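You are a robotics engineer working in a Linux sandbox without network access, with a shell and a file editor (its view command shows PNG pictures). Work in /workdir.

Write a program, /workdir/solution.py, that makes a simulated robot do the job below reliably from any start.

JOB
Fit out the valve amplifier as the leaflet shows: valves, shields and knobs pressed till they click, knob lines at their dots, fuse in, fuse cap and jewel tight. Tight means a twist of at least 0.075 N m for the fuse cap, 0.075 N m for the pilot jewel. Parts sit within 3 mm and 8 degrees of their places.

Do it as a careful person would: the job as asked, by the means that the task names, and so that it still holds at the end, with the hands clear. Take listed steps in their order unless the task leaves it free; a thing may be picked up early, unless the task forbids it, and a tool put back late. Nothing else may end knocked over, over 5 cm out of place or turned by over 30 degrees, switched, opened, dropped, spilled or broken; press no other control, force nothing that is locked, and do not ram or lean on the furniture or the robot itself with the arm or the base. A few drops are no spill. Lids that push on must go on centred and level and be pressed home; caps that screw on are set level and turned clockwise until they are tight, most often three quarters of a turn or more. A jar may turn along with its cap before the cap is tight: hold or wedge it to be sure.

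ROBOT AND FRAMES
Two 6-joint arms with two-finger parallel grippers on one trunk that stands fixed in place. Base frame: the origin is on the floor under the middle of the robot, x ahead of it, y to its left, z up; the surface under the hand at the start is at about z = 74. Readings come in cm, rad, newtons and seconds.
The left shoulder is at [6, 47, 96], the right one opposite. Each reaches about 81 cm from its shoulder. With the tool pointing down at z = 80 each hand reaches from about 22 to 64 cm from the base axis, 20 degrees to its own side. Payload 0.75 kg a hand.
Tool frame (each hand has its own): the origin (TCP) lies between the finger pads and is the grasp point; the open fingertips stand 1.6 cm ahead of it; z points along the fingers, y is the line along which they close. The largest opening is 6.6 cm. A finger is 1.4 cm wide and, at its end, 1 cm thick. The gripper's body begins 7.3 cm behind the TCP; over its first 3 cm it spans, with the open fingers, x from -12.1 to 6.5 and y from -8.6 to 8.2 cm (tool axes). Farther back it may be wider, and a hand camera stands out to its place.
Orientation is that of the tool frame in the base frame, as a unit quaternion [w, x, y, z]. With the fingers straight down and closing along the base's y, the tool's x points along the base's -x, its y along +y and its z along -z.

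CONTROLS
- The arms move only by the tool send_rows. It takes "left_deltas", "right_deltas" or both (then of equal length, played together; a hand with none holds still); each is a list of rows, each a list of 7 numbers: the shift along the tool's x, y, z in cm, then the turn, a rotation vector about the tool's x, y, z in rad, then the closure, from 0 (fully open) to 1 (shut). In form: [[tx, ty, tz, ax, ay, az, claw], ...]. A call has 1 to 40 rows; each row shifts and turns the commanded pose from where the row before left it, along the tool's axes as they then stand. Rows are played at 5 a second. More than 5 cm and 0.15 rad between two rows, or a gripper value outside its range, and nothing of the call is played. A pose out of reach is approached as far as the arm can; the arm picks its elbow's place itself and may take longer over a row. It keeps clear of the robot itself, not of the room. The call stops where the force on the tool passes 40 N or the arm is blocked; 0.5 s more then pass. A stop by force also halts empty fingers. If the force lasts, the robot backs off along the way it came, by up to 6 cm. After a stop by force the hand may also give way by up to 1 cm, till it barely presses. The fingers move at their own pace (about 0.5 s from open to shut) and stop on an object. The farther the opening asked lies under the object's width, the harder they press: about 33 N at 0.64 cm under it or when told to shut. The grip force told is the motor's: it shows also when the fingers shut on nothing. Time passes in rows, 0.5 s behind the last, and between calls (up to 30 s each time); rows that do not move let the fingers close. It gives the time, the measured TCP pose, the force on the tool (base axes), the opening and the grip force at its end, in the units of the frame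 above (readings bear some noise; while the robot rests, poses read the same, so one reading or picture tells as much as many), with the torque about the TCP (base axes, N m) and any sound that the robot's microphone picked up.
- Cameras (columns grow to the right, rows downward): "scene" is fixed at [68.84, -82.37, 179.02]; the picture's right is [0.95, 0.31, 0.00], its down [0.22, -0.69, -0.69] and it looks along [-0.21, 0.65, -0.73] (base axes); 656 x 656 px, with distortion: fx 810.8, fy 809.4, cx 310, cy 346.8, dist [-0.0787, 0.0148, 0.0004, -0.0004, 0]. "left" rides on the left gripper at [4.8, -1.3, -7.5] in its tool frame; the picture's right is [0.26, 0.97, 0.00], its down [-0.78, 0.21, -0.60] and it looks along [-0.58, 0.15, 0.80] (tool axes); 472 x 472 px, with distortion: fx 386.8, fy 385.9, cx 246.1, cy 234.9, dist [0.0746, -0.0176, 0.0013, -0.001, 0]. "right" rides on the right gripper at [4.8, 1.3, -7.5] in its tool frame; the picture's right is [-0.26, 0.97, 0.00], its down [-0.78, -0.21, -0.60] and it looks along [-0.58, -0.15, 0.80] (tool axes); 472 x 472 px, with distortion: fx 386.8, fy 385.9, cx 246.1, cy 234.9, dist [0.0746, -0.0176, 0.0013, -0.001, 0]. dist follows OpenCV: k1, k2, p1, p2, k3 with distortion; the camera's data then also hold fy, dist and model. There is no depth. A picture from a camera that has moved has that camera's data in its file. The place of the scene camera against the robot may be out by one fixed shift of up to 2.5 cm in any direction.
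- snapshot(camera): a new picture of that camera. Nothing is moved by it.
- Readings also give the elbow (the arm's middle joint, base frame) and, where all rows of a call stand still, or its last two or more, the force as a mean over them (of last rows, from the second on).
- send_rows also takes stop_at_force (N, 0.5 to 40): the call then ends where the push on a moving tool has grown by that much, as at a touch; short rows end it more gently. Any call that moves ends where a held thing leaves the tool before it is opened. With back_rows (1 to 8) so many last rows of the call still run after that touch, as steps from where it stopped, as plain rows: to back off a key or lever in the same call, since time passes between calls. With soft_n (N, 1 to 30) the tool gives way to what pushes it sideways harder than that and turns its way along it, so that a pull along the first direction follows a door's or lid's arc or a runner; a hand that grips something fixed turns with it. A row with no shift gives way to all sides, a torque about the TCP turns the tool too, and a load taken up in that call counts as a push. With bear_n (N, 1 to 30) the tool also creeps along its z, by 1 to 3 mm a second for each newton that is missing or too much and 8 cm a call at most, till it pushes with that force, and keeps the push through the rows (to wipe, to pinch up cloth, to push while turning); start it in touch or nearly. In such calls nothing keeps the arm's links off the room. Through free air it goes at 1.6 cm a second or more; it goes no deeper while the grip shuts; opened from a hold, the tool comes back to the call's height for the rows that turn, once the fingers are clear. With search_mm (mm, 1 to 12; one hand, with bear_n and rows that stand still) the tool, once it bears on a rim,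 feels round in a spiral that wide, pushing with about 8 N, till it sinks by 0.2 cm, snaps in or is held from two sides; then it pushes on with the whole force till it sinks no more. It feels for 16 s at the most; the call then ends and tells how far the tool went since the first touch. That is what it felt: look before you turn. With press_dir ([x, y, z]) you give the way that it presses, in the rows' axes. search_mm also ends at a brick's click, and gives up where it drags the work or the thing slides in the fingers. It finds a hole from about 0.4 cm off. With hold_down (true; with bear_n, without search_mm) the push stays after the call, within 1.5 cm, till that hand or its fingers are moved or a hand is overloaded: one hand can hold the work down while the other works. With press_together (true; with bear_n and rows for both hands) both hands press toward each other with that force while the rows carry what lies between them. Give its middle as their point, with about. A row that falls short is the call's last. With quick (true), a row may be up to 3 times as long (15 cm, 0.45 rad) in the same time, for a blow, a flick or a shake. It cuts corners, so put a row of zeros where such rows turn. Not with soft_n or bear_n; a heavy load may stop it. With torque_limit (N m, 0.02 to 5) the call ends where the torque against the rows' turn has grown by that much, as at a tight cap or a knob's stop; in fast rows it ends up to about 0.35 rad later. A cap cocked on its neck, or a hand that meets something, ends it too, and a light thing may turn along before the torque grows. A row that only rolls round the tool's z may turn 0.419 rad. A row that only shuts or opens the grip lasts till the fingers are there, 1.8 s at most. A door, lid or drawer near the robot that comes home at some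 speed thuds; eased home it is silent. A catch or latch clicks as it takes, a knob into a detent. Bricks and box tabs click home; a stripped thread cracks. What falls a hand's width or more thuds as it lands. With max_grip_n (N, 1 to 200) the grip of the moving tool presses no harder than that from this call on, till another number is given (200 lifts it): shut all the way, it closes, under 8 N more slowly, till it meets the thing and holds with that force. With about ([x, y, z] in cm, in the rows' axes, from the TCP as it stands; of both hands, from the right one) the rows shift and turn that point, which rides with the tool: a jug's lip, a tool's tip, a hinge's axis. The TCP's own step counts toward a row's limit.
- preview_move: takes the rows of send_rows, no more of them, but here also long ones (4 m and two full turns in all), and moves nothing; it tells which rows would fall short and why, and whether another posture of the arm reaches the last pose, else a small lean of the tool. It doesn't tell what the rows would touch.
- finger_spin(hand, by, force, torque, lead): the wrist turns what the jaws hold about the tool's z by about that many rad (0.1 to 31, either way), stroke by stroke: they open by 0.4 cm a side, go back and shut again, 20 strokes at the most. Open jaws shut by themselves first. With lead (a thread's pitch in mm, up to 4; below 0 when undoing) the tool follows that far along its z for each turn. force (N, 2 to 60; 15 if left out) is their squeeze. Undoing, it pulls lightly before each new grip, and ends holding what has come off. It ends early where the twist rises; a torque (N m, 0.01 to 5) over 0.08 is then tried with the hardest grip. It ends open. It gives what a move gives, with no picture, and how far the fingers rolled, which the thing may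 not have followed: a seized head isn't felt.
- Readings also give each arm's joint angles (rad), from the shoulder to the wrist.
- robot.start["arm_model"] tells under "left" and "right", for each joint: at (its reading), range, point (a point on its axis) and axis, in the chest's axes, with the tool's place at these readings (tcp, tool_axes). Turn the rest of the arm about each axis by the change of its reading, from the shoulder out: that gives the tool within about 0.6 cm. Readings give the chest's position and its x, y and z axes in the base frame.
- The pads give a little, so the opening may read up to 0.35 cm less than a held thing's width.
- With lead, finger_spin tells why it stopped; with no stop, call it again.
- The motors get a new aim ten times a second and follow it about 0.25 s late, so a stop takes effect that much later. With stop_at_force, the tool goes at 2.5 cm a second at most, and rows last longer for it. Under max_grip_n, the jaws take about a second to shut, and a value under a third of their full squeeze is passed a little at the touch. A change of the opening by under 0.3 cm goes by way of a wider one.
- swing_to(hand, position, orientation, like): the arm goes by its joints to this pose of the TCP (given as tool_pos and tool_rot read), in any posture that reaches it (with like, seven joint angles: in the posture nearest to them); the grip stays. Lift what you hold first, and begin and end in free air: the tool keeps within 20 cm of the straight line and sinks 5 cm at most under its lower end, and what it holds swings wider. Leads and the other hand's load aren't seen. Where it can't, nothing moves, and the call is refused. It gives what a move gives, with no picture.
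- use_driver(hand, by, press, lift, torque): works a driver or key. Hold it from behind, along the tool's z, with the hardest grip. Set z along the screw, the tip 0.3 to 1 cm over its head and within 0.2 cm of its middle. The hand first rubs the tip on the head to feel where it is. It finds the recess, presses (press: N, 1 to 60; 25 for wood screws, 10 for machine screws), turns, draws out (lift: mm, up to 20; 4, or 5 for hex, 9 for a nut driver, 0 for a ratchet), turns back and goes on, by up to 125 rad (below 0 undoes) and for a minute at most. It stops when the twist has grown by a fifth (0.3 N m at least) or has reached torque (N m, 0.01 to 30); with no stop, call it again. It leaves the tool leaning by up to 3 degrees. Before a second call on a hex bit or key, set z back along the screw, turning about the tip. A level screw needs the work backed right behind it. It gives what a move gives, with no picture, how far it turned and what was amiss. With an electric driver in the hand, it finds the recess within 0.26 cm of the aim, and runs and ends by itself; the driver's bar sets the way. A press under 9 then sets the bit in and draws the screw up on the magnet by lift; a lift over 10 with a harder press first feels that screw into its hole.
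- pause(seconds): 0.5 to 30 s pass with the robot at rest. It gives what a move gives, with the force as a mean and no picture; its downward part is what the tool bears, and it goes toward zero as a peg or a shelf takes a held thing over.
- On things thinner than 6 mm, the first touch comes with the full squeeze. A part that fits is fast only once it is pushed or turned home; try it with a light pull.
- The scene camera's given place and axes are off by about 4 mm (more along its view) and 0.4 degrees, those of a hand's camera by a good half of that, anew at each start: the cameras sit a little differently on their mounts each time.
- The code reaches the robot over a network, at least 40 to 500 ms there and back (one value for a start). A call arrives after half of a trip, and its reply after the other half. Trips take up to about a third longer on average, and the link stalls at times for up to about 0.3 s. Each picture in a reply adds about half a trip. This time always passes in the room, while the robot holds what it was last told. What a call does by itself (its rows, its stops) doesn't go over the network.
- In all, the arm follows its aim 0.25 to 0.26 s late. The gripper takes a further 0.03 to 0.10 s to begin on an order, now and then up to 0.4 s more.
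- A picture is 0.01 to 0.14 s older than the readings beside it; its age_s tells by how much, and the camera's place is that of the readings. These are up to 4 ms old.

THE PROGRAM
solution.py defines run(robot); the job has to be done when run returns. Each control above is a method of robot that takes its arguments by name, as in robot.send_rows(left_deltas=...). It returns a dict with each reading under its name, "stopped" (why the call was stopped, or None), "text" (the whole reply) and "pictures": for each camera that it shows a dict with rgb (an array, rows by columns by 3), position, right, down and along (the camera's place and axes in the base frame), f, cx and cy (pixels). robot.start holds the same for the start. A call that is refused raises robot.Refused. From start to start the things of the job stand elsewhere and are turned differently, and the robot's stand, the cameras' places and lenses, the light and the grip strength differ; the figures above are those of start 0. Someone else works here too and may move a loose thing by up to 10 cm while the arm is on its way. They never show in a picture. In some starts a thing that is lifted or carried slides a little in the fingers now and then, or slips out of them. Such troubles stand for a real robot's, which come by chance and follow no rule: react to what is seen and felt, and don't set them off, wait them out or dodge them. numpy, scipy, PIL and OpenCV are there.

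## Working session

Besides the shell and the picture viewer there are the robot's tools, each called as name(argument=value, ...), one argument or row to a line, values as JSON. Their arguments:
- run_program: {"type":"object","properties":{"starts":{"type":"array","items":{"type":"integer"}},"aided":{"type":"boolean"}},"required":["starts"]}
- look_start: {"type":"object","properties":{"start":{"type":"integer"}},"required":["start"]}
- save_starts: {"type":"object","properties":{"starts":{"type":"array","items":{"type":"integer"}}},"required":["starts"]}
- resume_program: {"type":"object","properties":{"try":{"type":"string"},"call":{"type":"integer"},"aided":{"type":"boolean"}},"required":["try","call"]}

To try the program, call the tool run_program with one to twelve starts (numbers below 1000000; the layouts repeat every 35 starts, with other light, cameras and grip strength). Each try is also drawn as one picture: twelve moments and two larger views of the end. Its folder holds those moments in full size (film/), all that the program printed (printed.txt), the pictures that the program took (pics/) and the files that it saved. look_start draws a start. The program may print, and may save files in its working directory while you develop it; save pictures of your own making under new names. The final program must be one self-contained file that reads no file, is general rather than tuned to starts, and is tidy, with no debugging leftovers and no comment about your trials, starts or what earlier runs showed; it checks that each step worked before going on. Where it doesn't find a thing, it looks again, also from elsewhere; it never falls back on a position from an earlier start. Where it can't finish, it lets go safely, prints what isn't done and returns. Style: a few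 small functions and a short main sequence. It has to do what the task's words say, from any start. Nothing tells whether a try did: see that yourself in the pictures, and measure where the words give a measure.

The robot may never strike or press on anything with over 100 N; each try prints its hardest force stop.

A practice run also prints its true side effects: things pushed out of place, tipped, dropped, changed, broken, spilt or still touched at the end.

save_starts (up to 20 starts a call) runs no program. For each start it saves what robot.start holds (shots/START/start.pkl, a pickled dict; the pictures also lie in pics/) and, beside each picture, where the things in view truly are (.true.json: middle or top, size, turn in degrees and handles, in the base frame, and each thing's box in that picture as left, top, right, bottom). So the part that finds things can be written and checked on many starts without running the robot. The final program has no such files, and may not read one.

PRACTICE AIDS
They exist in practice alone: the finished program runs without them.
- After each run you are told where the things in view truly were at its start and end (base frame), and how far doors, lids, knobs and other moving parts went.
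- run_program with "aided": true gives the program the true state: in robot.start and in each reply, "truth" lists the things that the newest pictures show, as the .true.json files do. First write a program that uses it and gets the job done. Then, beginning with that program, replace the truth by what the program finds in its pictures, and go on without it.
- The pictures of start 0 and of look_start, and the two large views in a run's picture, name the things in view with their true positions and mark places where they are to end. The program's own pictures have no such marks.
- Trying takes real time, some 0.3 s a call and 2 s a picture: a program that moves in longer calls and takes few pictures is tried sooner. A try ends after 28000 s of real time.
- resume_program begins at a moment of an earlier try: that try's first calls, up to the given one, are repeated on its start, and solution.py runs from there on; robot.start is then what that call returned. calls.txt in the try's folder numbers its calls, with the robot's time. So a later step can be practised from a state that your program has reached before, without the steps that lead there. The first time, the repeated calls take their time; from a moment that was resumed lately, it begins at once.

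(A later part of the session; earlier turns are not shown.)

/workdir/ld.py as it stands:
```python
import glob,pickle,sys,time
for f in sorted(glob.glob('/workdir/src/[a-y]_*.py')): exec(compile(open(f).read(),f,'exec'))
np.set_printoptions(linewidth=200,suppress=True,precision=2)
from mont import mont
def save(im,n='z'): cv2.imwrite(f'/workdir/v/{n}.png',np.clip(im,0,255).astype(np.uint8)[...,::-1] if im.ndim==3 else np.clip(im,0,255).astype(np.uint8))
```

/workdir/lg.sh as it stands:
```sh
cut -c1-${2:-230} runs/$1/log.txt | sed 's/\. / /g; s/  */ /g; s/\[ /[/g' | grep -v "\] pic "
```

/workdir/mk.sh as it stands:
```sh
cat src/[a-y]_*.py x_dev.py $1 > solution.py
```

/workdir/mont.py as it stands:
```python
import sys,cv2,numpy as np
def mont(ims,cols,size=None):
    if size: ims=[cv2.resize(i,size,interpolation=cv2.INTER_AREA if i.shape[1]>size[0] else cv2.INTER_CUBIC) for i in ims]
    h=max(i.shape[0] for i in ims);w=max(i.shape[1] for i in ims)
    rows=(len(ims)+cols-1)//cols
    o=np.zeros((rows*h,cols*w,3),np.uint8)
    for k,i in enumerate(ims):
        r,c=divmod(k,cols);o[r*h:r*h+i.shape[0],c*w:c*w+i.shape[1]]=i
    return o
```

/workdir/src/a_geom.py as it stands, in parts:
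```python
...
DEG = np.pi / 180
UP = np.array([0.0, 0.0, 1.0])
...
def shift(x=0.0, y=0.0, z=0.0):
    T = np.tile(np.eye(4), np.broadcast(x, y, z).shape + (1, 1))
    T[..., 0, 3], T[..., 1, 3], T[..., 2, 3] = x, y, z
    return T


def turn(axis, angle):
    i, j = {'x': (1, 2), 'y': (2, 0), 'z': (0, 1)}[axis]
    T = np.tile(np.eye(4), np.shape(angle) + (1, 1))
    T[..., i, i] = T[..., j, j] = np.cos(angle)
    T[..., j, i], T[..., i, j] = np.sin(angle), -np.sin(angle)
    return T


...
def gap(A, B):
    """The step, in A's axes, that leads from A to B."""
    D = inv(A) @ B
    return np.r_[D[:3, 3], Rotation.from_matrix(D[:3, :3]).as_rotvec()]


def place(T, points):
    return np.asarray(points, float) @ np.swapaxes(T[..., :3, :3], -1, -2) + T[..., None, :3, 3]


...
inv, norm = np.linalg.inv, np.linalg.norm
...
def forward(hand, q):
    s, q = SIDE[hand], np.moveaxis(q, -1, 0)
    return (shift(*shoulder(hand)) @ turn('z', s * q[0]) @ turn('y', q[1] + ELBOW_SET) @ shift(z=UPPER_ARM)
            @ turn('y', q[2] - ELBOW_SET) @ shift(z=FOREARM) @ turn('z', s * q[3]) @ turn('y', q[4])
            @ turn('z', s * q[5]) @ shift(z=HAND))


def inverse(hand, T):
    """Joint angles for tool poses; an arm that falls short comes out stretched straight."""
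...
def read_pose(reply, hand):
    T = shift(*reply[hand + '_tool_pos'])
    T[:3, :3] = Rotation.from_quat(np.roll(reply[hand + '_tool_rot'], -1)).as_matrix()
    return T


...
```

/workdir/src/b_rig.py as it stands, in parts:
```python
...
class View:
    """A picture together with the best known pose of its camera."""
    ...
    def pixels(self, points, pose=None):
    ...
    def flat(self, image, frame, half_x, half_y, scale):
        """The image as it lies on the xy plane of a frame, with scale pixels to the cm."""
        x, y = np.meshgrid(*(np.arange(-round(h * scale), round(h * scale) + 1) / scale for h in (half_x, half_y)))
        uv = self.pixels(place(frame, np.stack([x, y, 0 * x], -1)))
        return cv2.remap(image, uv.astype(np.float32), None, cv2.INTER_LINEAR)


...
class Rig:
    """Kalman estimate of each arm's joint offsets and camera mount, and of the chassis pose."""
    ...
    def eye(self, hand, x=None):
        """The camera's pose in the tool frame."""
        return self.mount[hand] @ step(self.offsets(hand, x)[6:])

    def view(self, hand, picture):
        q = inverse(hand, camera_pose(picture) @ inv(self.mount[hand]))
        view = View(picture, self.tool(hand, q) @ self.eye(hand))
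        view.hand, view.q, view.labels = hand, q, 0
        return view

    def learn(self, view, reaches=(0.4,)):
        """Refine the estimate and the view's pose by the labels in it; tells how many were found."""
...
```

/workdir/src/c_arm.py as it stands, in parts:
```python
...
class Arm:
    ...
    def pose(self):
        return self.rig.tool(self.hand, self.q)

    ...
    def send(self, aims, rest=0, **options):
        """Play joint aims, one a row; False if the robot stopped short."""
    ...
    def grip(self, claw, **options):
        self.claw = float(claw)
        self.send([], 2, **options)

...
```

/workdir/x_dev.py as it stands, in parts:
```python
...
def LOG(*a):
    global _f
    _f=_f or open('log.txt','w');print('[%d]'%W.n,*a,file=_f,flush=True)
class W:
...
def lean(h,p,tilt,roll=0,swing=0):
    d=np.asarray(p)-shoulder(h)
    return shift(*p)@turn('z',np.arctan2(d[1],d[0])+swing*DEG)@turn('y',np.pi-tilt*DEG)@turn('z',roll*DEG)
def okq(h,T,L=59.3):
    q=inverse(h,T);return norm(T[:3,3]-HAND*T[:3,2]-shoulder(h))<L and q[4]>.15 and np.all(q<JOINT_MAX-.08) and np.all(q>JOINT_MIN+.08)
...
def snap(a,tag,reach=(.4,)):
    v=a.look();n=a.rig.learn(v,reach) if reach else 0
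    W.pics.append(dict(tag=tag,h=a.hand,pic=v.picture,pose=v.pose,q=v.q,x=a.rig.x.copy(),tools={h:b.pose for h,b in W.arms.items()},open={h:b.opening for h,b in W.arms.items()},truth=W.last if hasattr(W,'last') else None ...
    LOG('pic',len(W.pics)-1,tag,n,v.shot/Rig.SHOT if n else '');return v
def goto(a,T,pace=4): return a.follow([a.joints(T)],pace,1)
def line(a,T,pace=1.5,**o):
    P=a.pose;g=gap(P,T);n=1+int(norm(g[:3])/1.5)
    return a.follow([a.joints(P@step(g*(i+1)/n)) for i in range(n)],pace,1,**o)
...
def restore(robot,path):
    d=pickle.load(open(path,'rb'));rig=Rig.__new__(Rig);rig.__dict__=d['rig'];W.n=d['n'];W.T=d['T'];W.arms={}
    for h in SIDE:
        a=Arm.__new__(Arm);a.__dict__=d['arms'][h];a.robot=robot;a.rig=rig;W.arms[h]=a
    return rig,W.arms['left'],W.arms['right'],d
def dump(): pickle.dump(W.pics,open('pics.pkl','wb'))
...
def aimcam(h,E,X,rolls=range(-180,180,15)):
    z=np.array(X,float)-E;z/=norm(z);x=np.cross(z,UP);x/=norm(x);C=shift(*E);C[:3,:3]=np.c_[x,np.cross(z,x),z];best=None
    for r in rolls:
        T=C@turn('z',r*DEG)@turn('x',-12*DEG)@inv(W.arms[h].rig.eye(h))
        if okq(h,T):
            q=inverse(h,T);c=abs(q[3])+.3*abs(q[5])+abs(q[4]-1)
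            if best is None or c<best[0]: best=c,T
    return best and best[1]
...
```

View /workdir/v/z.png

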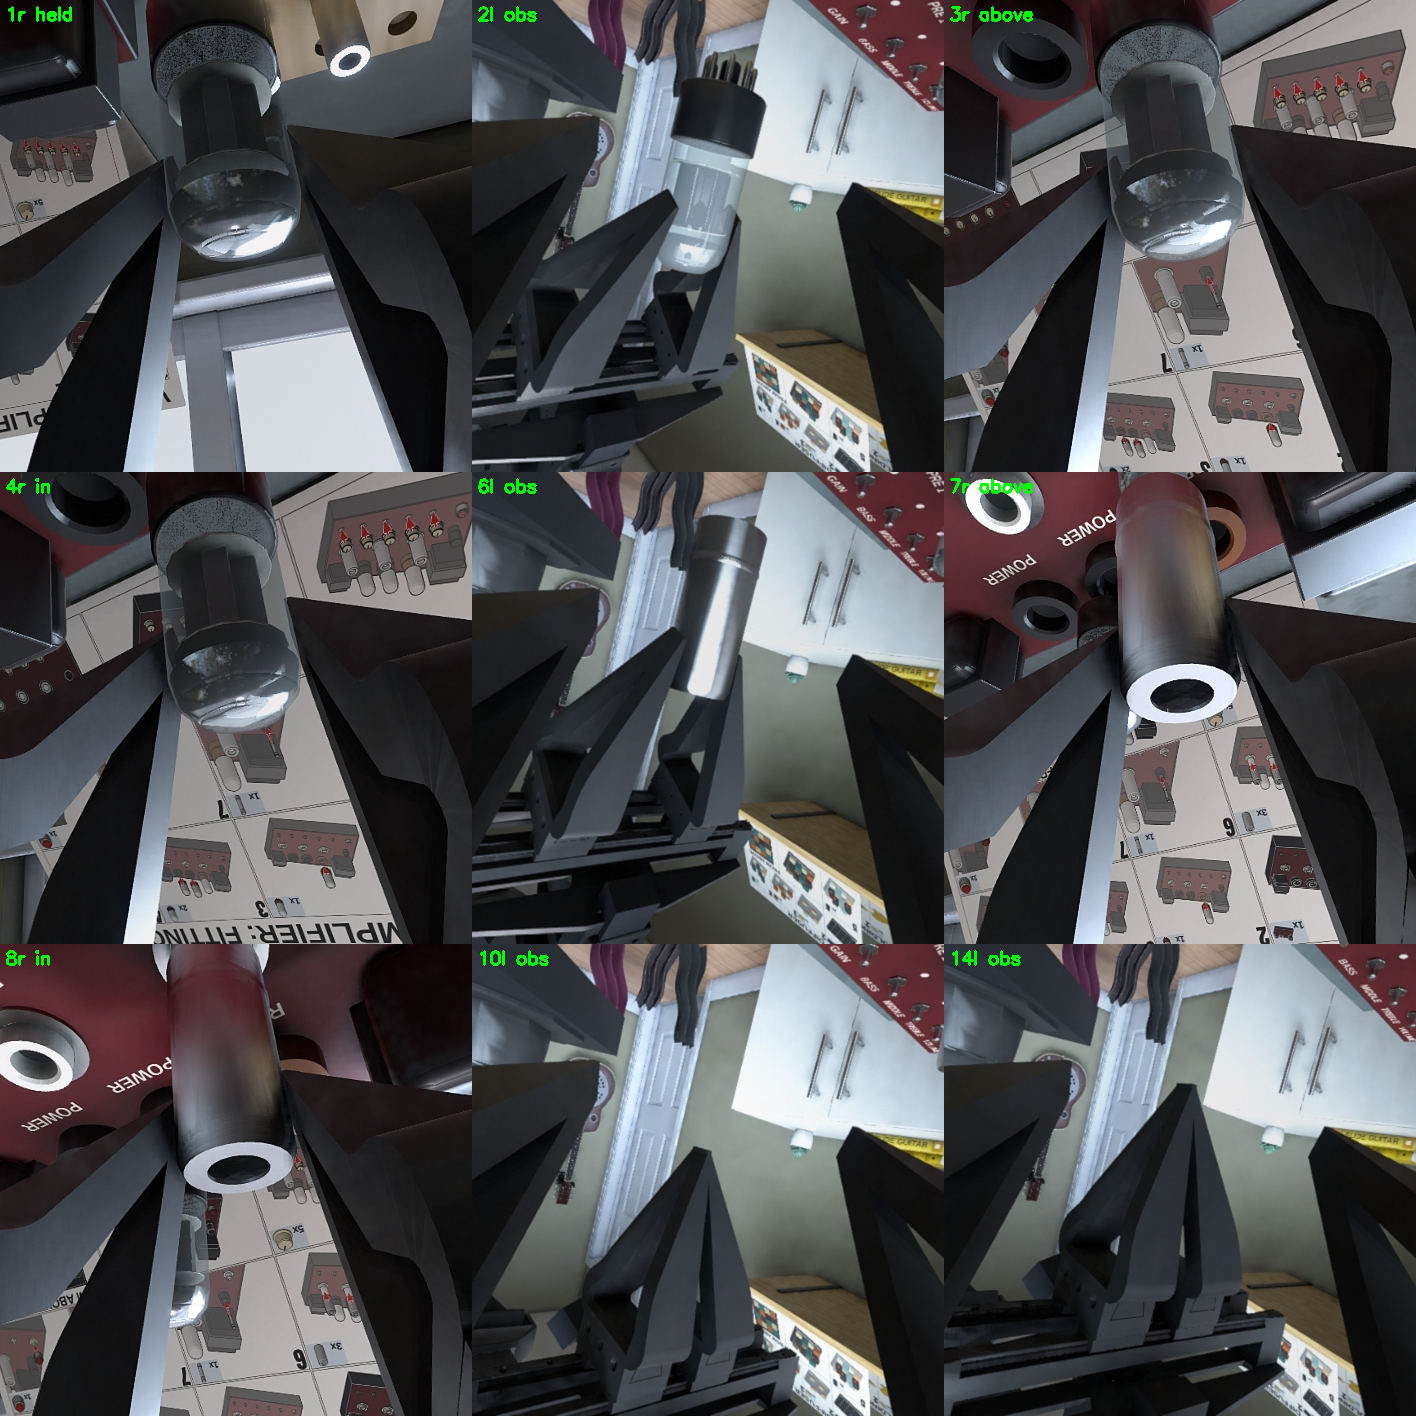

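```bash
cd /workdir; cat > e10.py <<'E'
def run(robot):
    robot=W(robot);rig,L,R,d=restore(robot,'/workdir/runs/009_start1/a.ck')
    try:
        R.claw=1
        T=lean('right',[40,-8,96],10,0);goto(R,T);X=T[:3,3]
        V=aimcam('left',X+[-2,15,4],X+[0,0,1]);goto(L,V)
        cam=(L.pose@rig.eye('left'))[:3,3]
        for roll in (-130,-40,50,140):
            T=lean('right',[40,-8,96],0,0);d=cam-X;T=shift(*X)@turn('z',np.arctan2(d[1],d[0])+(roll+40)*DEG)@turn('y',np.pi)
            if not okq('right',T): LOG('no',roll,inverse('right',T));continue
            goto(R,T);R.send([],3);snap(L,'obs%d'%roll,None)
        for c in (0,.4,.7,1):
            R.grip(c);snap(R,'own',None)
        V=aimcam('left',X+[-6,32,10],X+[0,0,9]);goto(L,V);R.claw=0
        for roll in (-40,50):
            T=shift(*X)@turn('z',np.arctan2(d[1],d[0])+(roll+40)*DEG)@turn('y',np.pi)
            if okq('right',T): goto(R,T);snap(L,'far%d'%roll,None)
    finally: dump()
E
sh mk.sh e10.py
cat > t5.py <<'E'
from ld import *
P=pickle.load(open(f'runs/{sys.argv[1]}/pics.pkl','rb'));ims=[]
for e in P:
    if e['h']!='left': continue
    v=View(e['pic'],e['pose']);T=e['tools']['right'];d=(inv(T)@e['pose'])[:3,3];print(e['tag'],d,e['open'])
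    far='far' in e['tag'];S=16 if far else 44;hx,hz,z0=(14,16,-12) if far else (5,5.8,-3.2)
    F=T@shift(z=z0)@(turn('x',np.pi/2) if abs(d[1])>abs(d[0]) else turn('z',np.pi/2)@turn('x',np.pi/2))
    im=(255*(v.flat(v.rgb,F,hx,hz,S)/255)**.6).astype(np.uint8)
    for k in range(-30,30,2 if far else 1):
        u=int(round((k+hx)*S));w=int(round((k-z0+hz)*S));o=im.copy()
        cv2.line(o,(u,0),(u,999),(255,255*(k!=0),0));cv2.line(o,(0,w),(999,w),(255,255*(k!=0),0));im=cv2.addWeighted(im,.6,o,.4,0)
    ims.append(im)
save(mont(ims,3))
E
```

```text
(no output)
```

resume_program(
  try="009_start1",
  call=65,
  aided=true,
)

```text
start 1: the program ran to its end; ended at 134 s after 27 calls; force stops 0; side effects: none; picture: runs/013_start1/film.png
truly, at the start (base frame, cm): amplifier chassis middle [56.4, -23.4, 79.7], turned -48.0 degrees; glass fuse middle [39.6, -3.1, 76.0], turned -45.0 degrees; rectifier valve middle [59.9, 8.2, 78.6], turned -65.0 degrees; power valve middle [41.8, 23.2, 77.9], turned 86.0 degrees; power valve middle [49.8, 7.1, 78.4], turned -45.0 degrees; preamp valve middle [39.0, 4.2, 77.6], turned -45.0 degrees; valve shield middle [36.6, 15.6, 77.1], turned -166.0 degrees; preamp valve middle [43.0, 0.3, 77.6], turned -45.0 degrees; valve shield middle [46.4, 3.7, 78.7], turned -45.0 degrees; preamp valve middle [47.0, -3.7, 77.6], turned -45.0 degrees; valve shield middle [50.3, -0.3, 78.7], turned -45.0 degrees; pointer knob middle [26.4, -9.4, 75.0], turned 122.0 degrees; pointer knob middle [32.8, -9.9, 76.4], turned -45.0 degrees; pointer knob middle [36.8, -13.9, 76.4], turned -45.0 degrees; pointer knob middle [32.2, -2.5, 76.4], turned -45.0 degrees; pointer knob middle [36.2, -6.5, 76.4], turned -45.0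 degrees
truly, at the end (base frame, cm): amplifier chassis middle [56.4, -23.4, 79.7], turned -48.0 degrees; glass fuse middle [39.6, -3.1, 76.0], turned -45.0 degrees; rectifier valve middle [59.9, 8.2, 78.6], turned -65.0 degrees; power valve middle [41.8, 23.2, 77.9], turned 86.0 degrees; power valve middle [49.8, 7.1, 78.4], turned -45.0 degrees; preamp valve middle [39.0, 4.2, 77.6], turned -45.0 degrees; valve shield middle [36.6, 15.6, 77.1], turned -166.0 degrees; preamp valve middle [43.0, 0.3, 77.6], turned -45.0 degrees; valve shield middle [46.4, 3.7, 78.7], turned -45.0 degrees; preamp valve middle [47.0, -3.7, 77.6], turned -45.0 degrees; valve shield middle [50.3, -0.3, 78.7], turned -45.0 degrees; pointer knob middle [26.4, -9.4, 75.0], turned 122.0 degrees; pointer knob middle [32.8, -9.9, 76.4], turned -45.0 degrees; pointer knob middle [36.8, -13.9, 76.4], turned -45.0 degrees; pointer knob middle [32.2, -2.5, 76.4], turned -45.0 degrees; pointer knob middle [36.2, -6.5, 76.4], turned -45.0 degrees
```

```bash
cd /workdir; sh lg.sh 013_start1; python t5.py 013_start1
```

```text
[77] STOP stopped in row 15 (right hand): the arm was blocked (hand on the other arm); the commanded pose is now the measured one
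obs-130 [-4.93 15.28 -3.76] {'left': 6.6, 'right': 0.0}
obs-40 [-15.31   3.21  -3.91] {'left': 6.6, 'right': 0.0}
obs50 [ -1.08 -14.88  -2.99] {'left': 6.6, 'right': 0.0}
obs140 [-14.85  -4.33  -2.83] {'left': 6.6, 'right': 0.0}
far-40 [-34.23   0.84 -10.03] {'left': 6.61, 'right': 6.59}
far50 [ -0.86 -34.18 -10.64] {'left': 6.61, 'right': 6.59}
```

View /workdir/v/z.png

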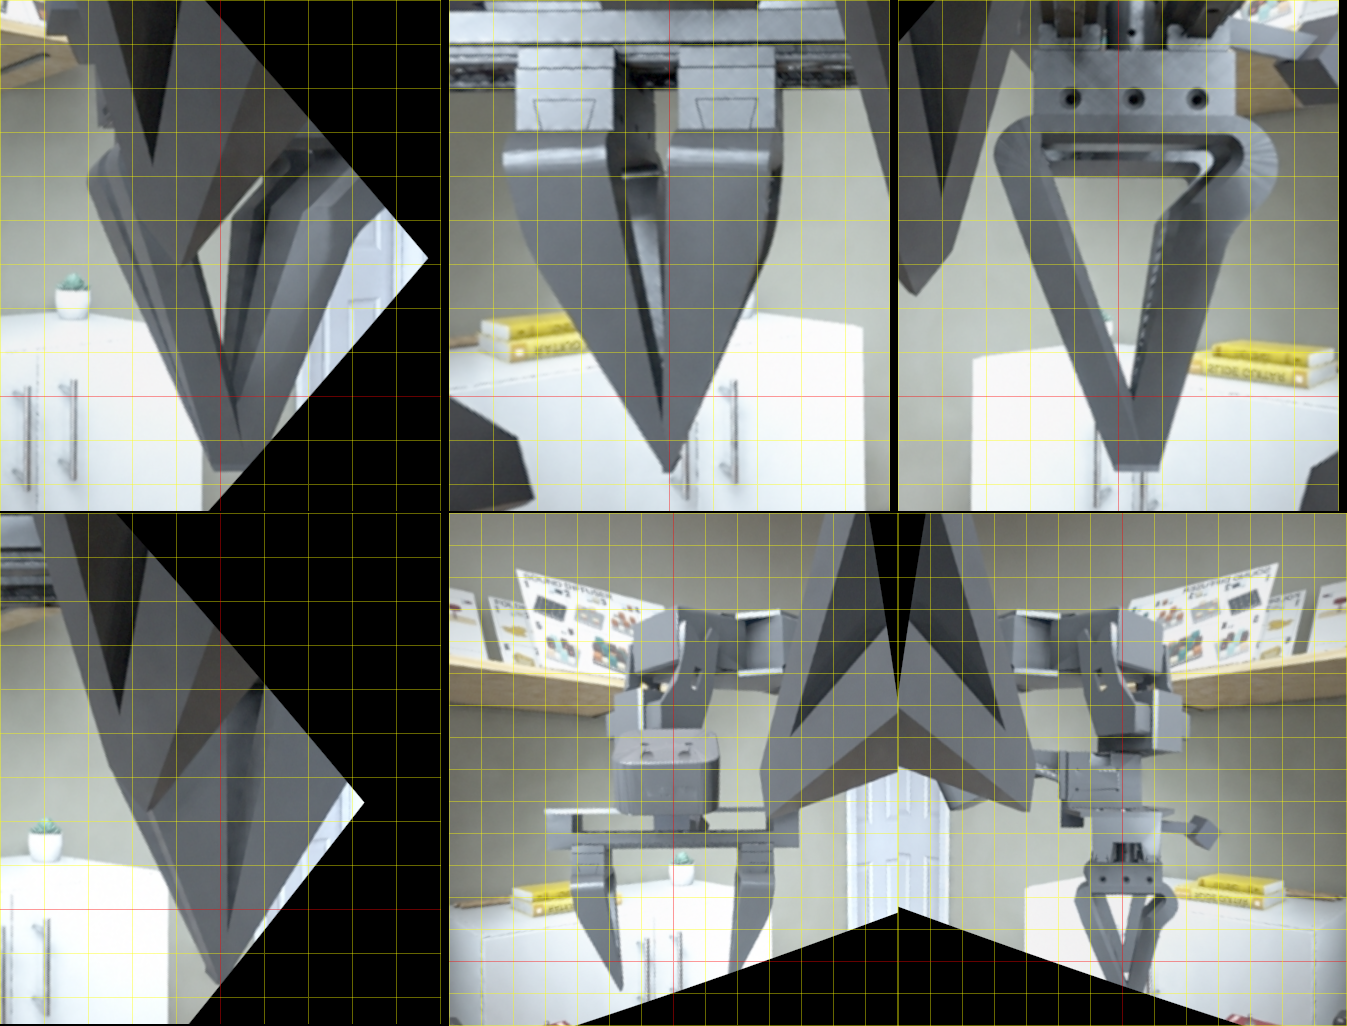

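```bash
cd /workdir; cat > t6.py <<'E'
from ld import *
D=[]
for s in (20,16,14,11):
    log,T,st=pickle.load(open(f'runs/008_start{s}/log.pkl','rb'));prev={}
    for e in log:
        h=e['h']
        if h=='left' and s in(14,11): continue
        qj=np.array(e['r'][h+'_joint angles'])[[0,1,3,4,5,6]]
        if h in prev and abs(e['cmd']-prev[h]).max()>.01: D.append((h,e['cmd'],qj,np.sign(e['cmd']-prev[h]),s))
        prev[h]=e['cmd']
R=Rotation
def gs(M):
    a=M[:,0]/norm(M[:,0]);b=M[:,1]-a*(a@M[:,1]);b/=norm(b);return np.c_[a,b,np.cross(a,b)]
H={'none':lambda M:M}
for st in (.005,.01,.02,DEG,DEG/2):
    rd=lambda x,st=st:np.round(x/st)*st
    H['rv%.4f'%st]=lambda M,rd=rd:R.from_rotvec(rd(R.from_matrix(M).as_rotvec())).as_matrix()
    H['q%.4f'%st]=lambda M,rd=rd:R.from_quat(rd(R.from_matrix(M).as_quat())).as_matrix()
    H['m%.4f'%st]=lambda M,rd=rd:R.from_matrix(rd(M)).as_matrix()
    H['gs%.4f'%st]=lambda M,rd=rd:gs(rd(M))
    for o in ('xyz','zyx','ZYZ'): H[o+'%.4f'%st]=lambda M,rd=rd,o=o:R.from_euler(o,rd(R.from_matrix(M).as_euler(o))).as_matrix()
out=[]
for k,f in H.items():
    E=[]
    for h,c,q,d,s in D:
        T=forward(h,c);T[:3,:3]=f(T[:3,:3]);E.append(q-inverse(h,T))
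    E=np.array(E)*1e3;S=np.array([d[3] for d in D]);o=[]
    for j in range(6):
        A=np.c_[S[:,j],np.ones(len(S))];x=np.linalg.lstsq(A,E[:,j],rcond=None)[0];o.append(np.std(E[:,j]-A@x))
        if k=='none': print(j,x)
    out.append((sum(o[3:]),k,np.array(o)))
for o in sorted(out,key=lambda o:o[0])[:6]: print(o[1:])
E
python t6.py 2>&1 | grep -v Warn
```

```text
0 [-2.47 -0.07]
1 [-15.49   8.79]
2 [-6.02 -0.84]
3 [-1.64  1.74]
4 [-2.61  2.57]
5 [-4.14 -0.41]
('gs0.0050', array([3.2 , 8.13, 9.13, 8.41, 6.01, 7.36]))
('m0.0050', array([3.2 , 8.32, 9.4 , 8.6 , 6.12, 7.43]))
('none', array([3.19, 8.22, 9.38, 9.47, 5.98, 8.31]))
('zyx0.0050', array([3.29, 8.28, 9.52, 9.62, 6.55, 8.7 ]))
('ZYZ0.0087', array([ 3.27,  8.23,  9.37, 10.18,  5.98,  9.48]))
('ZYZ0.0050', array([3.16, 8.52, 9.98, 9.85, 7.05, 9.04]))
```

```bash
cd /workdir; cat > e11.py <<'E'
def run(robot):
    robot=W(robot);rig,L,R,d=restore(robot,'/workdir/runs/009_start1/a.ck');D=[]
    T=lean('right',[50,-15,93],10,20);goto(R,T);robot.pause(seconds=10)
    def do(tag,aim):
        R.send([aim],1);D.append((tag,aim,np.array(R.reply['right_joint angles'])[[0,1,3,4,5,6]],read_pose(R.reply,'right')))
    for k in range(30): do('roll',R.aim+[0,0,0,0,0,.002])
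    for k in range(30): do('pitch',R.aim+[0,0,0,0,.002,0])
    for k in range(30): do('x',inverse('right',shift(.03,0,0)@forward('right',R.aim)))
    rs=np.random.default_rng(0);q0=R.aim
    for k in range(80): do('rnd',q0+np.r_[0,0,0,rs.uniform(-.05,.05,3)])
    pickle.dump(D,open('D.pkl','wb'))
E
sh mk.sh e11.py
```

```text
(no output)
```

resume_program(
  try="009_start1",
  call=65,
)

```text
start 1: the program ran to its end; ended at 277 s after 172 calls; force stops 0; side effects: none; picture: runs/014_start1/film.png
truly, at the start (base frame, cm): amplifier chassis middle [56.4, -23.4, 79.7], turned -48.0 degrees; glass fuse middle [39.6, -3.1, 76.0], turned -45.0 degrees; rectifier valve middle [59.9, 8.2, 78.6], turned -65.0 degrees; power valve middle [41.8, 23.2, 77.9], turned 86.0 degrees; power valve middle [49.8, 7.1, 78.4], turned -45.0 degrees; preamp valve middle [39.0, 4.2, 77.6], turned -45.0 degrees; valve shield middle [36.6, 15.6, 77.1], turned -166.0 degrees; preamp valve middle [43.0, 0.3, 77.6], turned -45.0 degrees; valve shield middle [46.4, 3.7, 78.7], turned -45.0 degrees; preamp valve middle [47.0, -3.7, 77.6], turned -45.0 degrees; valve shield middle [50.3, -0.3, 78.7], turned -45.0 degrees; pointer knob middle [26.4, -9.4, 75.0], turned 122.0 degrees; pointer knob middle [32.8, -9.9, 76.4], turned -45.0 degrees; pointer knob middle [36.8, -13.9, 76.4], turned -45.0 degrees; pointer knob middle [32.2, -2.5, 76.4], turned -45.0 degrees; pointer knob middle [36.2, -6.5, 76.4], turned -45.0 degrees
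truly, at the end (base frame, cm): amplifier chassis middle [56.4, -23.4, 79.7], turned -48.0 degrees; glass fuse middle [39.6, -3.1, 76.0], turned -45.0 degrees; rectifier valve middle [59.9, 8.2, 78.6], turned -65.0 degrees; power valve middle [41.8, 23.2, 77.9], turned 86.0 degrees; power valve middle [49.8, 7.1, 78.4], turned -45.0 degrees; preamp valve middle [39.0, 4.2, 77.6], turned -45.0 degrees; valve shield middle [36.6, 15.6, 77.1], turned -166.0 degrees; preamp valve middle [43.0, 0.3, 77.6], turned -45.0 degrees; valve shield middle [46.4, 3.7, 78.7], turned -45.0 degrees; preamp valve middle [47.0, -3.7, 77.6], turned -45.0 degrees; valve shield middle [50.3, -0.3, 78.7], turned -45.0 degrees; pointer knob middle [26.4, -9.4, 75.0], turned 122.0 degrees; pointer knob middle [32.8, -9.9, 76.4], turned -45.0 degrees; pointer knob middle [36.8, -13.9, 76.4], turned -45.0 degrees; pointer knob middle [32.2, -2.5, 76.4], turned -45.0 degrees; pointer knob middle [36.2, -6.5, 76.4], turned -45.0 degrees
```

```bash
cd /workdir; cat > t7.py <<'E'
from ld import *
D=pickle.load(open('runs/014_start1/D.pkl','rb'))
for tag in ('roll','pitch','x'):
    E=np.array([(d[2]-d[1])*1e3 for d in D if d[0]==tag]).round().astype(int)
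    print(tag)
    for j in range(6): print('  ',*E[:,j])
exec(open('t6.py').read().split('R=Rotation')[1].split('out=[]')[0].replace('R.','Rotation.'))
X=[d for d in D if d[0]=='rnd'];S=np.sign(np.diff([d[1] for d in X],axis=0));X=X[1:];out=[]
for k,f in H.items():
    E=[]
    for _,c,q,_ in X:
        T=forward('right',c);T[:3,:3]=f(T[:3,:3]);E.append(q-inverse('right',T))
    E=np.array(E)*1e3;o=[]
    for j in range(3,6):
        A=np.c_[S[:,j],np.ones(len(S))];x=np.linalg.lstsq(A,E[:,j],rcond=None)[0];o.append(np.std(E[:,j]-A@x))
        if k=='none': print(j,x)
    out.append((sum(o),k,np.array(o)))
for o in sorted(out,key=lambda o:o[0])[:5]: print(o[1:])
E
python t7.py 2>&1 | grep -v Warn
```

```text
roll
   -3 -1 -1 -1 -1 -1 -1 -1 -1 -1 -1 -1 -1 -1 -1 -1 -1 -1 -1 -1 -1 -1 -1 -1 -1 -1 -1 1 1 1
   -7 -7 -7 -7 -7 -5 -5 -5 -5 -5 -5 -3 -3 -3 -3 -3 -3 -3 -2 -2 -2 -2 -2 -2 -2 -2 -2 0 0 0
   4 2 2 1 1 1 1 1 1 -1 -1 -1 -1 -3 -3 -3 -3 -3 -3 -3 -1 -1 -1 -1 -1 -3 -3 -5 -5 -3
   1 1 1 1 1 1 0 0 0 0 0 0 0 0 0 5 5 3 3 3 3 0 0 0 0 0 0 0 0 0
   6 6 6 6 6 6 2 2 2 2 4 4 4 4 4 4 4 2 2 2 2 2 2 2 1 8 8 8 2 1
   2 0 -2 -4 -6 -8 0 -2 -4 -6 1 -1 -3 -5 -7 -6 -8 -3 -5 -7 -9 -2 -4 -6 -8 -5 -5 -7 -4 -6
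pitch
   1 1 -1 -1 -1 -1 -1 -1 -1 -1 -1 -1 -1 -1 -1 -1 -1 -1 -1 -1 -1 -1 -1 -1 1 1 1 1 1 1
   0 0 0 0 0 0 0 0 0 2 2 2 2 2 2 2 2 2 2 2 2 2 2 2 2 2 2 2 2 2
   -3 -3 -3 -3 -3 -3 -3 -3 -3 -3 2 2 2 2 2 4 11 11 11 11 11 11 11 11 11 11 11 13 15 13
   0 0 1 1 1 1 1 1 1 1 1 1 1 1 1 1 0 0 0 0 0 0 0 -2 -2 -2 0 0 0 -2
   -1 4 2 0 -2 1 -1 -3 -2 -4 -6 -8 -3 -3 -5 -7 -9 -9 -9 -11 -10 -12 -14 -9 -11 -13 -10 -12 -14 -9
   -6 -6 -6 -6 -6 -6 -6 -6 -6 -6 -6 -6 -6 -6 -6 -6 -6 -6 -6 -6 -6 -6 -6 -6 -4 -4 -2 -2 -2 -2
x
   1 1 2 2 2 3 3 1 2 2 2 3 3 3 2 2 2 3 2 2 3 3 3 2 0 0 1 1 1 2
   1 0 -1 -1 -2 -3 -4 -5 -6 -7 -8 -9 -8 -9 -10 -11 -12 -13 -13 -14 -15 -14 -15 -14 -13 -14 -15 -16 -16 -17
   15 17 14 16 13 14 14 15 14 16 18 17 19 21 19 21 21 18 17 17 19 18 20 19 19 20 20 21 21 22
   -2 -2 -2 -2 -2 -2 -2 -2 -2 -3 -3 -3 -3 -3 -3 -3 -3 -3 -3 -3 -3 -3 -3 -3 -3 -3 -3 -3 -3 -3
   -10 -11 -7 -8 -7 -8 -8 -8 -9 -7 -8 -9 -10 -10 -9 -10 -11 -8 -7 -8 -8 -9 -10 -9 -7 -8 -8 -9 -7 -6
   -2 -1 -1 -1 0 0 0 -1 -1 -1 0 0 0 1 -1 -1 0 0 -1 0 0 0 1 -1 -3 -2 -2 -2 -1 -1
3 [-2.74  0.21]
4 [-3.16 -3.98]
5 [-2.42 -5.15]
('none', array([2.63, 3.86, 2.57]))
('ZYZ0.0050', array([2.52, 4.13, 3.09]))
('rv0.0050', array([2.62, 4.47, 2.79]))
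('m0.0050', array([2.76, 4.56, 2.78]))
('zyx0.0050', array([2.87, 4.76, 2.83]))
```

```bash
cd /workdir; cat > t8.py <<'E'
from ld import *
D=pickle.load(open('runs/014_start1/D.pkl','rb'))
print(D[0][1])
for tag in ('roll','pitch','x'):
    E=np.array([gap(forward('right',d[1]),d[3])*[100,100,100,1e3,1e3,1e3] for d in D if d[0]==tag]).round().astype(int)
    print(tag)
    for j in range(6): print('  ',*E[:,j])
E=np.array([(d[2]-d[1])*1e3 for d in D if d[0]=='rnd']).round().astype(int)[:45]
for j in range(6): print('  ',*E[:,j])
E
python t8.py; grep -c . runs/014_start1/calls.txt; head -c 600 runs/014_start1/calls.txt | tail -3; ls runs/014_start1
```

```text
[0.62 0.59 1.16 0.01 1.24 0.38]
roll
   10 8 6 5 3 3 -3 -3 -3 -4 -2 -2 -2 -2 -2 -1 -2 -6 -6 -4 -3 -5 -4 -4 -3 4 2 2 -5 -5
   -14 -11 -10 -9 -7 -7 -11 -10 -9 -8 -9 -8 -8 -7 -6 7 7 5 5 4 1 -4 -3 -3 -3 -5 -4 -3 5 3
   -24 -27 -27 -27 -28 -28 -24 -23 -23 -23 -22 -22 -22 -22 -22 -21 -21 -22 -19 -17 -13 -13 -11 -10 -9 -12 -13 -13 -10 -7
   0 -2 -2 -2 -2 -2 -1 -1 -1 -1 0 0 0 0 0 -4 -4 -3 -4 -4 -4 1 1 1 1 3 3 3 -2 -2
   3 1 1 1 1 1 -4 -4 -4 -4 -2 -2 -2 -2 -2 1 1 -3 -1 -1 -1 -3 -3 -3 -3 3 1 1 -2 -2
   6 2 0 -2 -4 -6 2 0 -2 -4 2 0 -2 -4 -6 -4 -6 0 -2 -4 -6 -2 -4 -6 -8 -4 -4 -6 -2 -4
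pitch
   -7 -2 -6 -9 -12 -5 -8 -11 -7 -11 -2 -4 5 0 -3 -5 11 11 8 5 8 4 2 6 2 0 12 15 13 16
   5 -3 -1 0 1 1 2 3 3 4 -3 -2 -5 -4 -3 -2 -10 -11 -9 -7 -13 -11 -11 -14 -13 -11 -8 -9 -8 -11
   -5 -5 -5 -4 -2 -4 -3 -2 2 3 13 15 17 16 17 20 44 43 43 43 40 42 41 41 41 41 41 47 49 48
   -1 -1 -2 -2 -3 -2 -3 -2 -1 -2 -1 -2 0 0 -1 0 0 1 0 0 3 2 1 3 3 2 4 3 3 3
   -5 1 -1 -2 -4 -2 -4 -5 -1 -3 -3 -2 2 0 -1 -3 3 4 2 0 1 -1 -1 2 0 -2 2 3 1 3
   -4 -6 -6 -6 -6 -4 -4 -4 -4 -4 -4 -4 -4 -4 -4 -4 -3 -3 -3 -3 -3 -3 -3 -3 -3 -3 -1 -1 -1 -1
x
   19 21 22 23 18 19 21 19 20 21 23 24 26 28 26 27 28 21 17 19 20 22 25 22 22 23 25 23 24 27
   -10 -10 -8 -8 -4 -3 -3 -4 -3 -3 -3 -5 -4 -4 -7 -6 -6 0 -3 -3 -2 -2 -4 -9 -14 -14 -14 -14 -13 -12
   48 47 37 36 22 20 19 13 11 10 9 8 6 6 -1 -2 -3 -20 -21 -22 -22 -22 -22 -20 -18 -18 -23 -23 -28 -29
   3 3 3 3 3 3 3 3 2 2 2 2 2 2 2 2 2 0 0 0 0 0 0 0 2 2 2 2 2 2
   3 3 3 3 1 1 1 1 -1 -1 -1 -1 -1 -1 -3 -3 -3 -5 -5 -5 -7 -7 -7 -5 -5 -5 -5 -5 -5 -5
   -1 -1 -1 -1 -1 -1 -1 -3 -1 -1 -1 -1 -1 -1 -1 -1 -1 -1 -1 -1 -1 -1 -1 -1 -1 -1 -1 -1 -1 -1
   -3 -3 -3 -3 -3 -3 -3 -3 -3 -3 -3 -3 -3 -3 -3 -3 -3 -3 -3 -3 -5 -5 -5 -5 -5 -5 -5 -5 -5 -5 -5 -5 -3 -3 -3 -3 -3 -3 -3 -3 -3 -3 -3 -3 -3
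   -17 -11 -10 -10 -10 -8 -8 -8 -8 -8 -8 -8 -8 -8 -6 -6 -6 -6 -6 -6 -6 -6 -6 -6 -6 -6 -6 -6 -6 -6 -6 -4 -4 -4 -4 -4 -4 -4 -4 -4 -4 -4 -4 -4 -4
   20 15 10 10 10 12 12 10 10 10 10 10 10 10 10 10 15 22 22 22 17 17 17 15 15 13 15 13 13 6 6 6 10 12 15 18 17 17 17 12 12 10 10 10 10
   0 3 -7 -3 -1 3 -2 -1 -8 -2 1 -2 0 4 1 -5 1 0 -3 -5 8 1 3 5 -2 -1 -4 9 5 -2 1 0 4 -5 -3 2 3 4 -6 7 2 -4 -2 4 -4
   -2 -4 2 -7 0 -6 0 -6 10 -1 5 -8 -5 -1 -6 0 -13 -13 -6 -12 -6 -7 -10 -2 -9 -4 -4 -9 -11 4 -6 -2 -4 1 -11 -11 -10 -9 0 -4 6 2 2 -1 -2
   0 -7 -1 -3 -8 -3 -3 -9 -4 0 1 -10 -7 -4 -9 -9 -9 -7 -8 -1 -10 -11 3 -11 -4 -11 -1 -8 -6 -6 -1 -7 -5 -2 -3 -7 -1 -1 -7 -7 -8 2 -7 -9 -4
237
30 59.0 s send_rows
31 60.2 s send_rows
32 D.pkl
calls.txt
film
film.png
printed.txt
solution.py
```

```bash
cd /workdir; cat > t9.py <<'E'
from ld import *
def side(pic,pose,foot,axis,H,S=64,hx=2.2):
    v=View(pic,pose);a=np.array(axis,float);c=np.array(foot)+a*H/2;d=pose[:3,3]-c;x=np.cross(a,d);x/=norm(x);F=shift(*(np.array(foot)+a*4.5));F[:3,:3]=np.c_[x,-a,np.cross(x,-a)]
    print('cam h',(pose[:3,3]-foot)@a,'dist',norm(np.cross(d,a)))
    im=v.flat(v.rgb,F,hx,5.5,S);lo,hi=np.percentile(im,[1,99]);im=(255*np.clip((im-lo)/(hi-lo),0,1)**.7).astype(np.uint8);o=im.copy()
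    for k in range(-4,22):
        u=int(round((k/2+hx)*S));w=int(round((10-k/2)*S));col=(255,255*(k!=0),0) if k%2==0 else (0,200,255)
        cv2.line(o,(u,0),(u,999),col);cv2.line(o,(0,w),(999,w),col)
    return cv2.addWeighted(im,.7,o,.3,0)
if __name__=='__main__':
  ims=[]
  for r,i,n in (('012',2,'power'),('012',6,'shield'),('011',2,'preamp')):
    e=pickle.load(open(f'runs/{r}_start1/pics.pkl','rb'))[i];t=max([t for t in e['truth'] if n in t['name']],key=lambda t:t['centre'][2]);H=t['size'][2]
    ims.append(side(e['pic'],e['pose'],np.array(t['centre'])-[0,0,H/2],UP,H))
  log,T,st=pickle.load(open(f'runs/008_start16/log.pkl','rb'));ch=[t for t in T if 'chassis' in t['name']][0]
  rig=Rig(st);rig.x[[24,25,27]]=*ch['centre'][:2],ch['yaw']*DEG;rig.spread[24,24]=rig.spread[25,25]=.03**2;rig.spread[27,27]=.005**2
  for i in (22,23,24,25,19,18): rig.learn(rig.view('left',log[i]['pics']['left']),(2.5,1,.4))
  for i,n in ((32,'rect'),(33,'power')):
    t=[t for t in T if n in t['name'] and t['tilt']][0];v=rig.view('left',log[i]['pics']['left']);print(t)
    a=np.array({'rect':[np.cos(46*DEG),np.sin(46*DEG),0]}.get(n,[0,1,0]))
    best=[]
    ang={'rect':float(sys.argv[1]),'power':float(sys.argv[2])}[n]*DEG;a=np.array([np.cos(ang),np.sin(ang),-.02])
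    ims.append(side(v.picture,v.pose,np.array(t['centre'])-a*t['size'][2]/2,a,t['size'][2]))
  save(mont(ims,5))
E
python t9.py 16 91
```

```text
cam h 4.929128205797653 dist 14.802101752859361
cam h 5.1780081578565955 dist 15.25134735497158
cam h 8.287142317710732 dist 19.901866177071135
{'name': 'rectifier valve', 'centre': [67.2, 17.4, 75.6], 'size': [3.2, 3.2, 9.3], 'yaw': 106.0, 'tilt': 91, 'foot_top_z': [73.7, 77.4]}
cam h 3.445490178337849 dist 18.915275105521314
{'name': 'power valve', 'centre': [49.2, 31.8, 75.6], 'size': [3.2, 3.2, 7.9], 'yaw': 1.0, 'tilt': 91, 'foot_top_z': [73.2, 77.9]}
cam h 3.0666594015271267 dist 17.53939455177265
```

View /workdir/v/z.png

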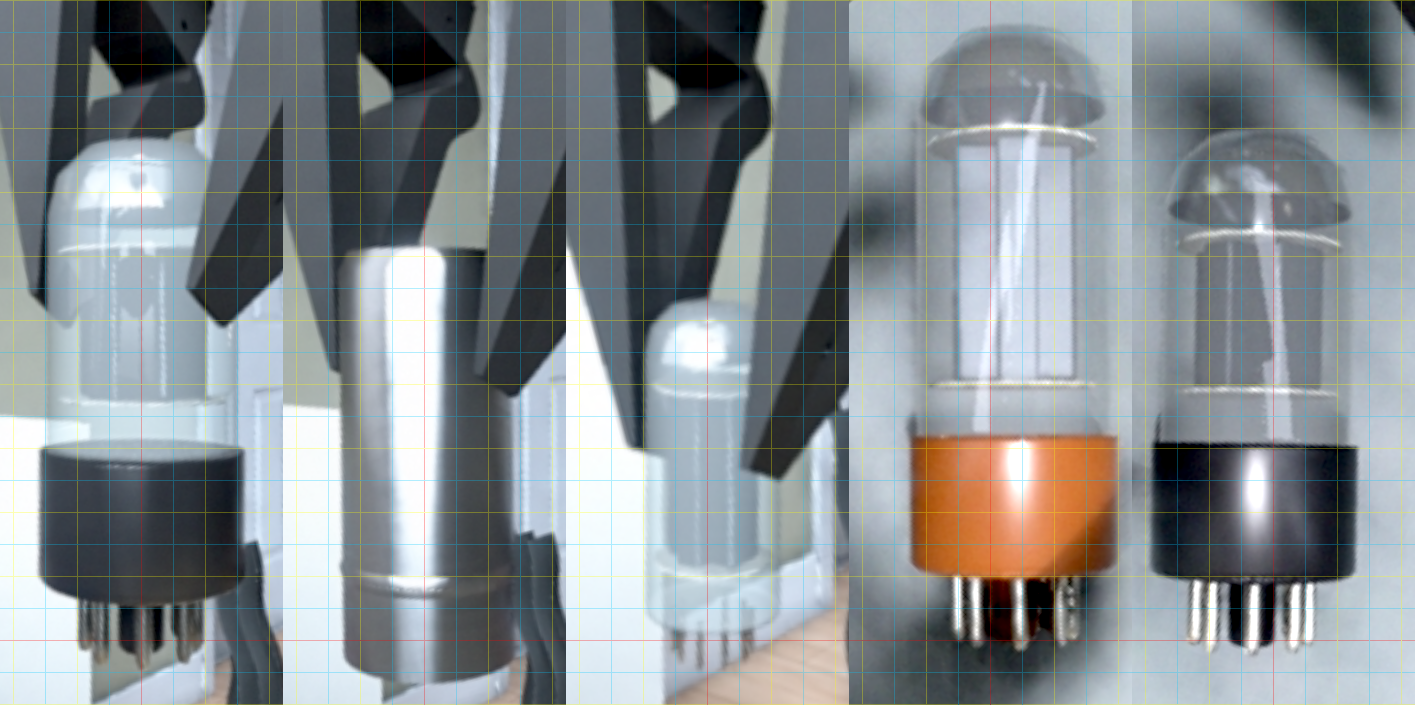

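```bash
cd /workdir; cat > src/d_shape.py <<'E'


# ---------------------------------------------------------------- round shapes and their edges in a picture

def dome(radius, start, top):
    return [(radius * np.cos(a), start + (top - start) * np.sin(a)) for a in np.arange(0, 90, 18) * DEG] + [(0, top)]


class Shape:
    """A body of revolution, given by (radius, height) corners from its foot to its top; rings are marks on it."""

    def __init__(self, profile, rings=()):
        self.profile = corner = np.array(profile, float)
        self.radius, self.height = corner.max(0)
        along = np.diff(corner, axis=0)
        length = norm(along, axis=1)
        along /= length[:, None]
        normal, spacing = along[:, ::-1] * [1, -1], min(0.4, 0.12 + self.height / 20)
        self.sides = np.array([[*(corner[i] + along[i] * length[i] * (k + 0.5) / n), *normal[i]]
                               for i in range(len(along)) if normal[i, 0] > 0.2
                               for n in [max(1, round(length[i] / spacing))] for k in range(n)])
        rims = [(*corner[i + 1], *normal[i], *normal[i + 1]) for i in range(len(along) - 1)]
        rims += [(*ring, *ring[2:]) for ring in rings]
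        self.rims = np.array([[*rim, 2 * np.pi * (k + 0.5) / n, i >= len(along) - 1] for i, rim in enumerate(rims)
                              for n in [round(2 * np.pi * rim[0] / spacing) + 3] for k in range(n)])
        self.levels = np.linspace(0, self.height, 80)
        self.girth = np.array([max(np.interp(h, b[:, 1], b[:, 0]) for b in (corner[i:i + 2] for i in range(len(along)))
                                   if b[0, 1] <= h <= b[1, 1]) for h in self.levels])

    def radius_at(self, height):
        return np.interp(height, self.levels, self.girth, -1, -1)

    def edges(self, pose, eye):
        """Points and directions of the edges that the shape at this pose shows to an eye."""
        ex, ey, up = place(inv(pose), [eye])[0]
        out = max(np.hypot(ex, ey), 1e-6)
        r, h, nr, nh = self.sides.T
        cos = (r - nh * (up - h) / nr) / out
        r, h, nr, nh, cos = (np.tile(v[abs(cos) < 0.95], 2) for v in (r, h, nr, nh, cos))
        sin = np.sqrt(1 - cos ** 2) * np.repeat([1, -1], len(cos) // 2)
        points, ways = np.c_[r * cos, r * sin, h], np.c_[-nh * cos, -nh * sin, nr]
        r, h, ar, ah, br, bh, angle, mark = self.rims.T
        cos, sin = np.cos(angle), np.sin(angle)
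        below, above = (a * (out * cos - r) + b * (up - h) > 0 for a, b in ((ar, ah), (br, bh)))
        sharp, convex = (ar * br + ah * bh < 0.8) | (mark > 0), ar * bh - ah * br > 0
        seen = (below & above & sharp) | ((below != above) & convex)
        points = np.r_[points, np.c_[r * cos, r * sin, h][seen]]
        ways = np.r_[ways, np.c_[-sin, cos, 0 * r][seen]]
        rays = [out, 0, up] - points
        probes = points + rays / norm(rays, axis=1)[:, None] * np.geomspace(0.15, 6, 10)[:, None, None]
        seen = (np.hypot(probes[..., 0], probes[..., 1]) > self.radius_at(probes[..., 2]) - 0.04).all(0)
        frame = pose @ turn('z', np.arctan2(ey, ex))
        return place(frame, points[seen]), ways[seen] @ frame[:3, :3].T


def big_valve(top):
    return Shape([(0, 0), (0.9, 0), (0.97, 0.3), (0.97, 1.1), (1.6, 1.1), (1.6, 3.1), (1.48, 3.15),
                  *dome(1.48, top - 1.3, top)])


SHAPES = {
    'rectifier': big_valve(9.3),
    'power': big_valve(7.9),
    'preamp': Shape([(0, 0), (0.62, 0), (0.62, 0.7), (1.05, 0.7), *dome(1.05, 4.6, 5.5)]),
    'shield': Shape([(0, 0), (1.3, 0), (1.3, 6.2), (0, 6.2)], [(0.7, 6.2, 0, 1)]),
    'fuse': Shape([(0, 0), (0.3, 0), (0.3, 3.2), (0, 3.2)]),
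    'cap': Shape([(0, 0), (1.05, 0), (1.05, 2.2), (0, 2.2)]),
    'jewel': Shape([(0, 0), (0.95, 0), (0.95, 1.3), *dome(0.7, 1.3, 2.0)]),
    'knob': Shape([(0, 0), (1.1, 0), (1.1, 0.2), (0.87, 0.25), (0.85, 1.7), (0, 1.7)]),
}
E
cat > t10.py <<'E'
from ld import *
def load008(s):
    log,T,st=pickle.load(open(f'runs/008_start{s}/log.pkl','rb'));ch=[t for t in T if 'chassis' in t['name']][0]
    rig=Rig(st);rig.x[[24,25,27]]=*ch['centre'][:2],ch['yaw']*DEG;rig.spread[24,24]=rig.spread[25,25]=.03**2;rig.spread[27,27]=.005**2
    for e in log:
        if e['tag']=='c': rig.learn(rig.view(e['h'],e['pics'][e['h']]),(2.5,1,.4))
    V={}
    for i,e in enumerate(log):
        if i: V[i]=rig.view(e['h'],e['pics'][e['h']]);rig.learn(V[i]);V[i].tag=e['tag']
    return rig,V,T
KIND={'rectifier valve':'rectifier','power valve':'power','preamp valve':'preamp','valve shield':'shield','glass fuse':'fuse','fuse cap':'cap','pilot jewel':'jewel','pointer knob':'knob'}
def crop(v,c,half,out=280,pts=None,gain=True):
    uv=v.pixels(np.array([c]))[0];r=half*v.picture['f']/norm(v.pose[:3,3]-c);k=out/2/r
    if uv.min()<r*.3 or uv.max()>472-r*.3: return None
    im=cv2.warpAffine(v.rgb,np.array([[k,0,out/2-k*uv[0]],[0,k,out/2-k*uv[1]]]),(out,out),flags=cv2.INTER_CUBIC)
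    im=np.clip(im*(240/np.percentile(im,99.5) if gain else 1),0,255).astype(np.uint8)
    for col,P in pts or []:
        for p in (v.pixels(P)-uv)*k+out/2: cv2.circle(im,(int(p[0]*16),int(p[1]*16)),16,col,-1,cv2.LINE_AA,4)
    return im
if __name__=='__main__':
    ims=[]
    for s,n,ids in ((16,'jewel',(9,30,31,7)),(16,'cap',(9,30,20)),(16,'fuse',(30,9)),(14,'knob',(10,11,12)),(11,'knob',(10,11,12))):
        rig,V,T=load008(s)
        for i in ids:
            v=V[i];c=[t for t in T if KIND.get(t['name'])==n]
            t=min(c,key=lambda t:norm(v.pixels(np.array(t['centre']))-[246,180]));S=SHAPES[n];P=shift(*t['centre'])@shift(z=-S.height/2)
            im=crop(v,np.array(t['centre']),1.9,280,[] if 1 or t['tilt'] else [((0,255,0),S.edges(P,v.pose[:3,3])[0])])
            if im is not None: ims.append(im);print(n,t['size'],t['foot_top_z'],t['tilt'],v.pose[:3,3]-t['centre'])
    save(mont(ims,5))
E
python t10.py
```

```text
Traceback (most recent call last):
  File "/workdir/t10.py", line 26, in <module>
    t=min(c,key=lambda t:norm(v.pixels(np.array(t['centre']))-[246,180]));S=SHAPES[n];P=shift(*t['centre'])@shift(z=-S.height/2)
ValueError: min() iterable argument is empty
```

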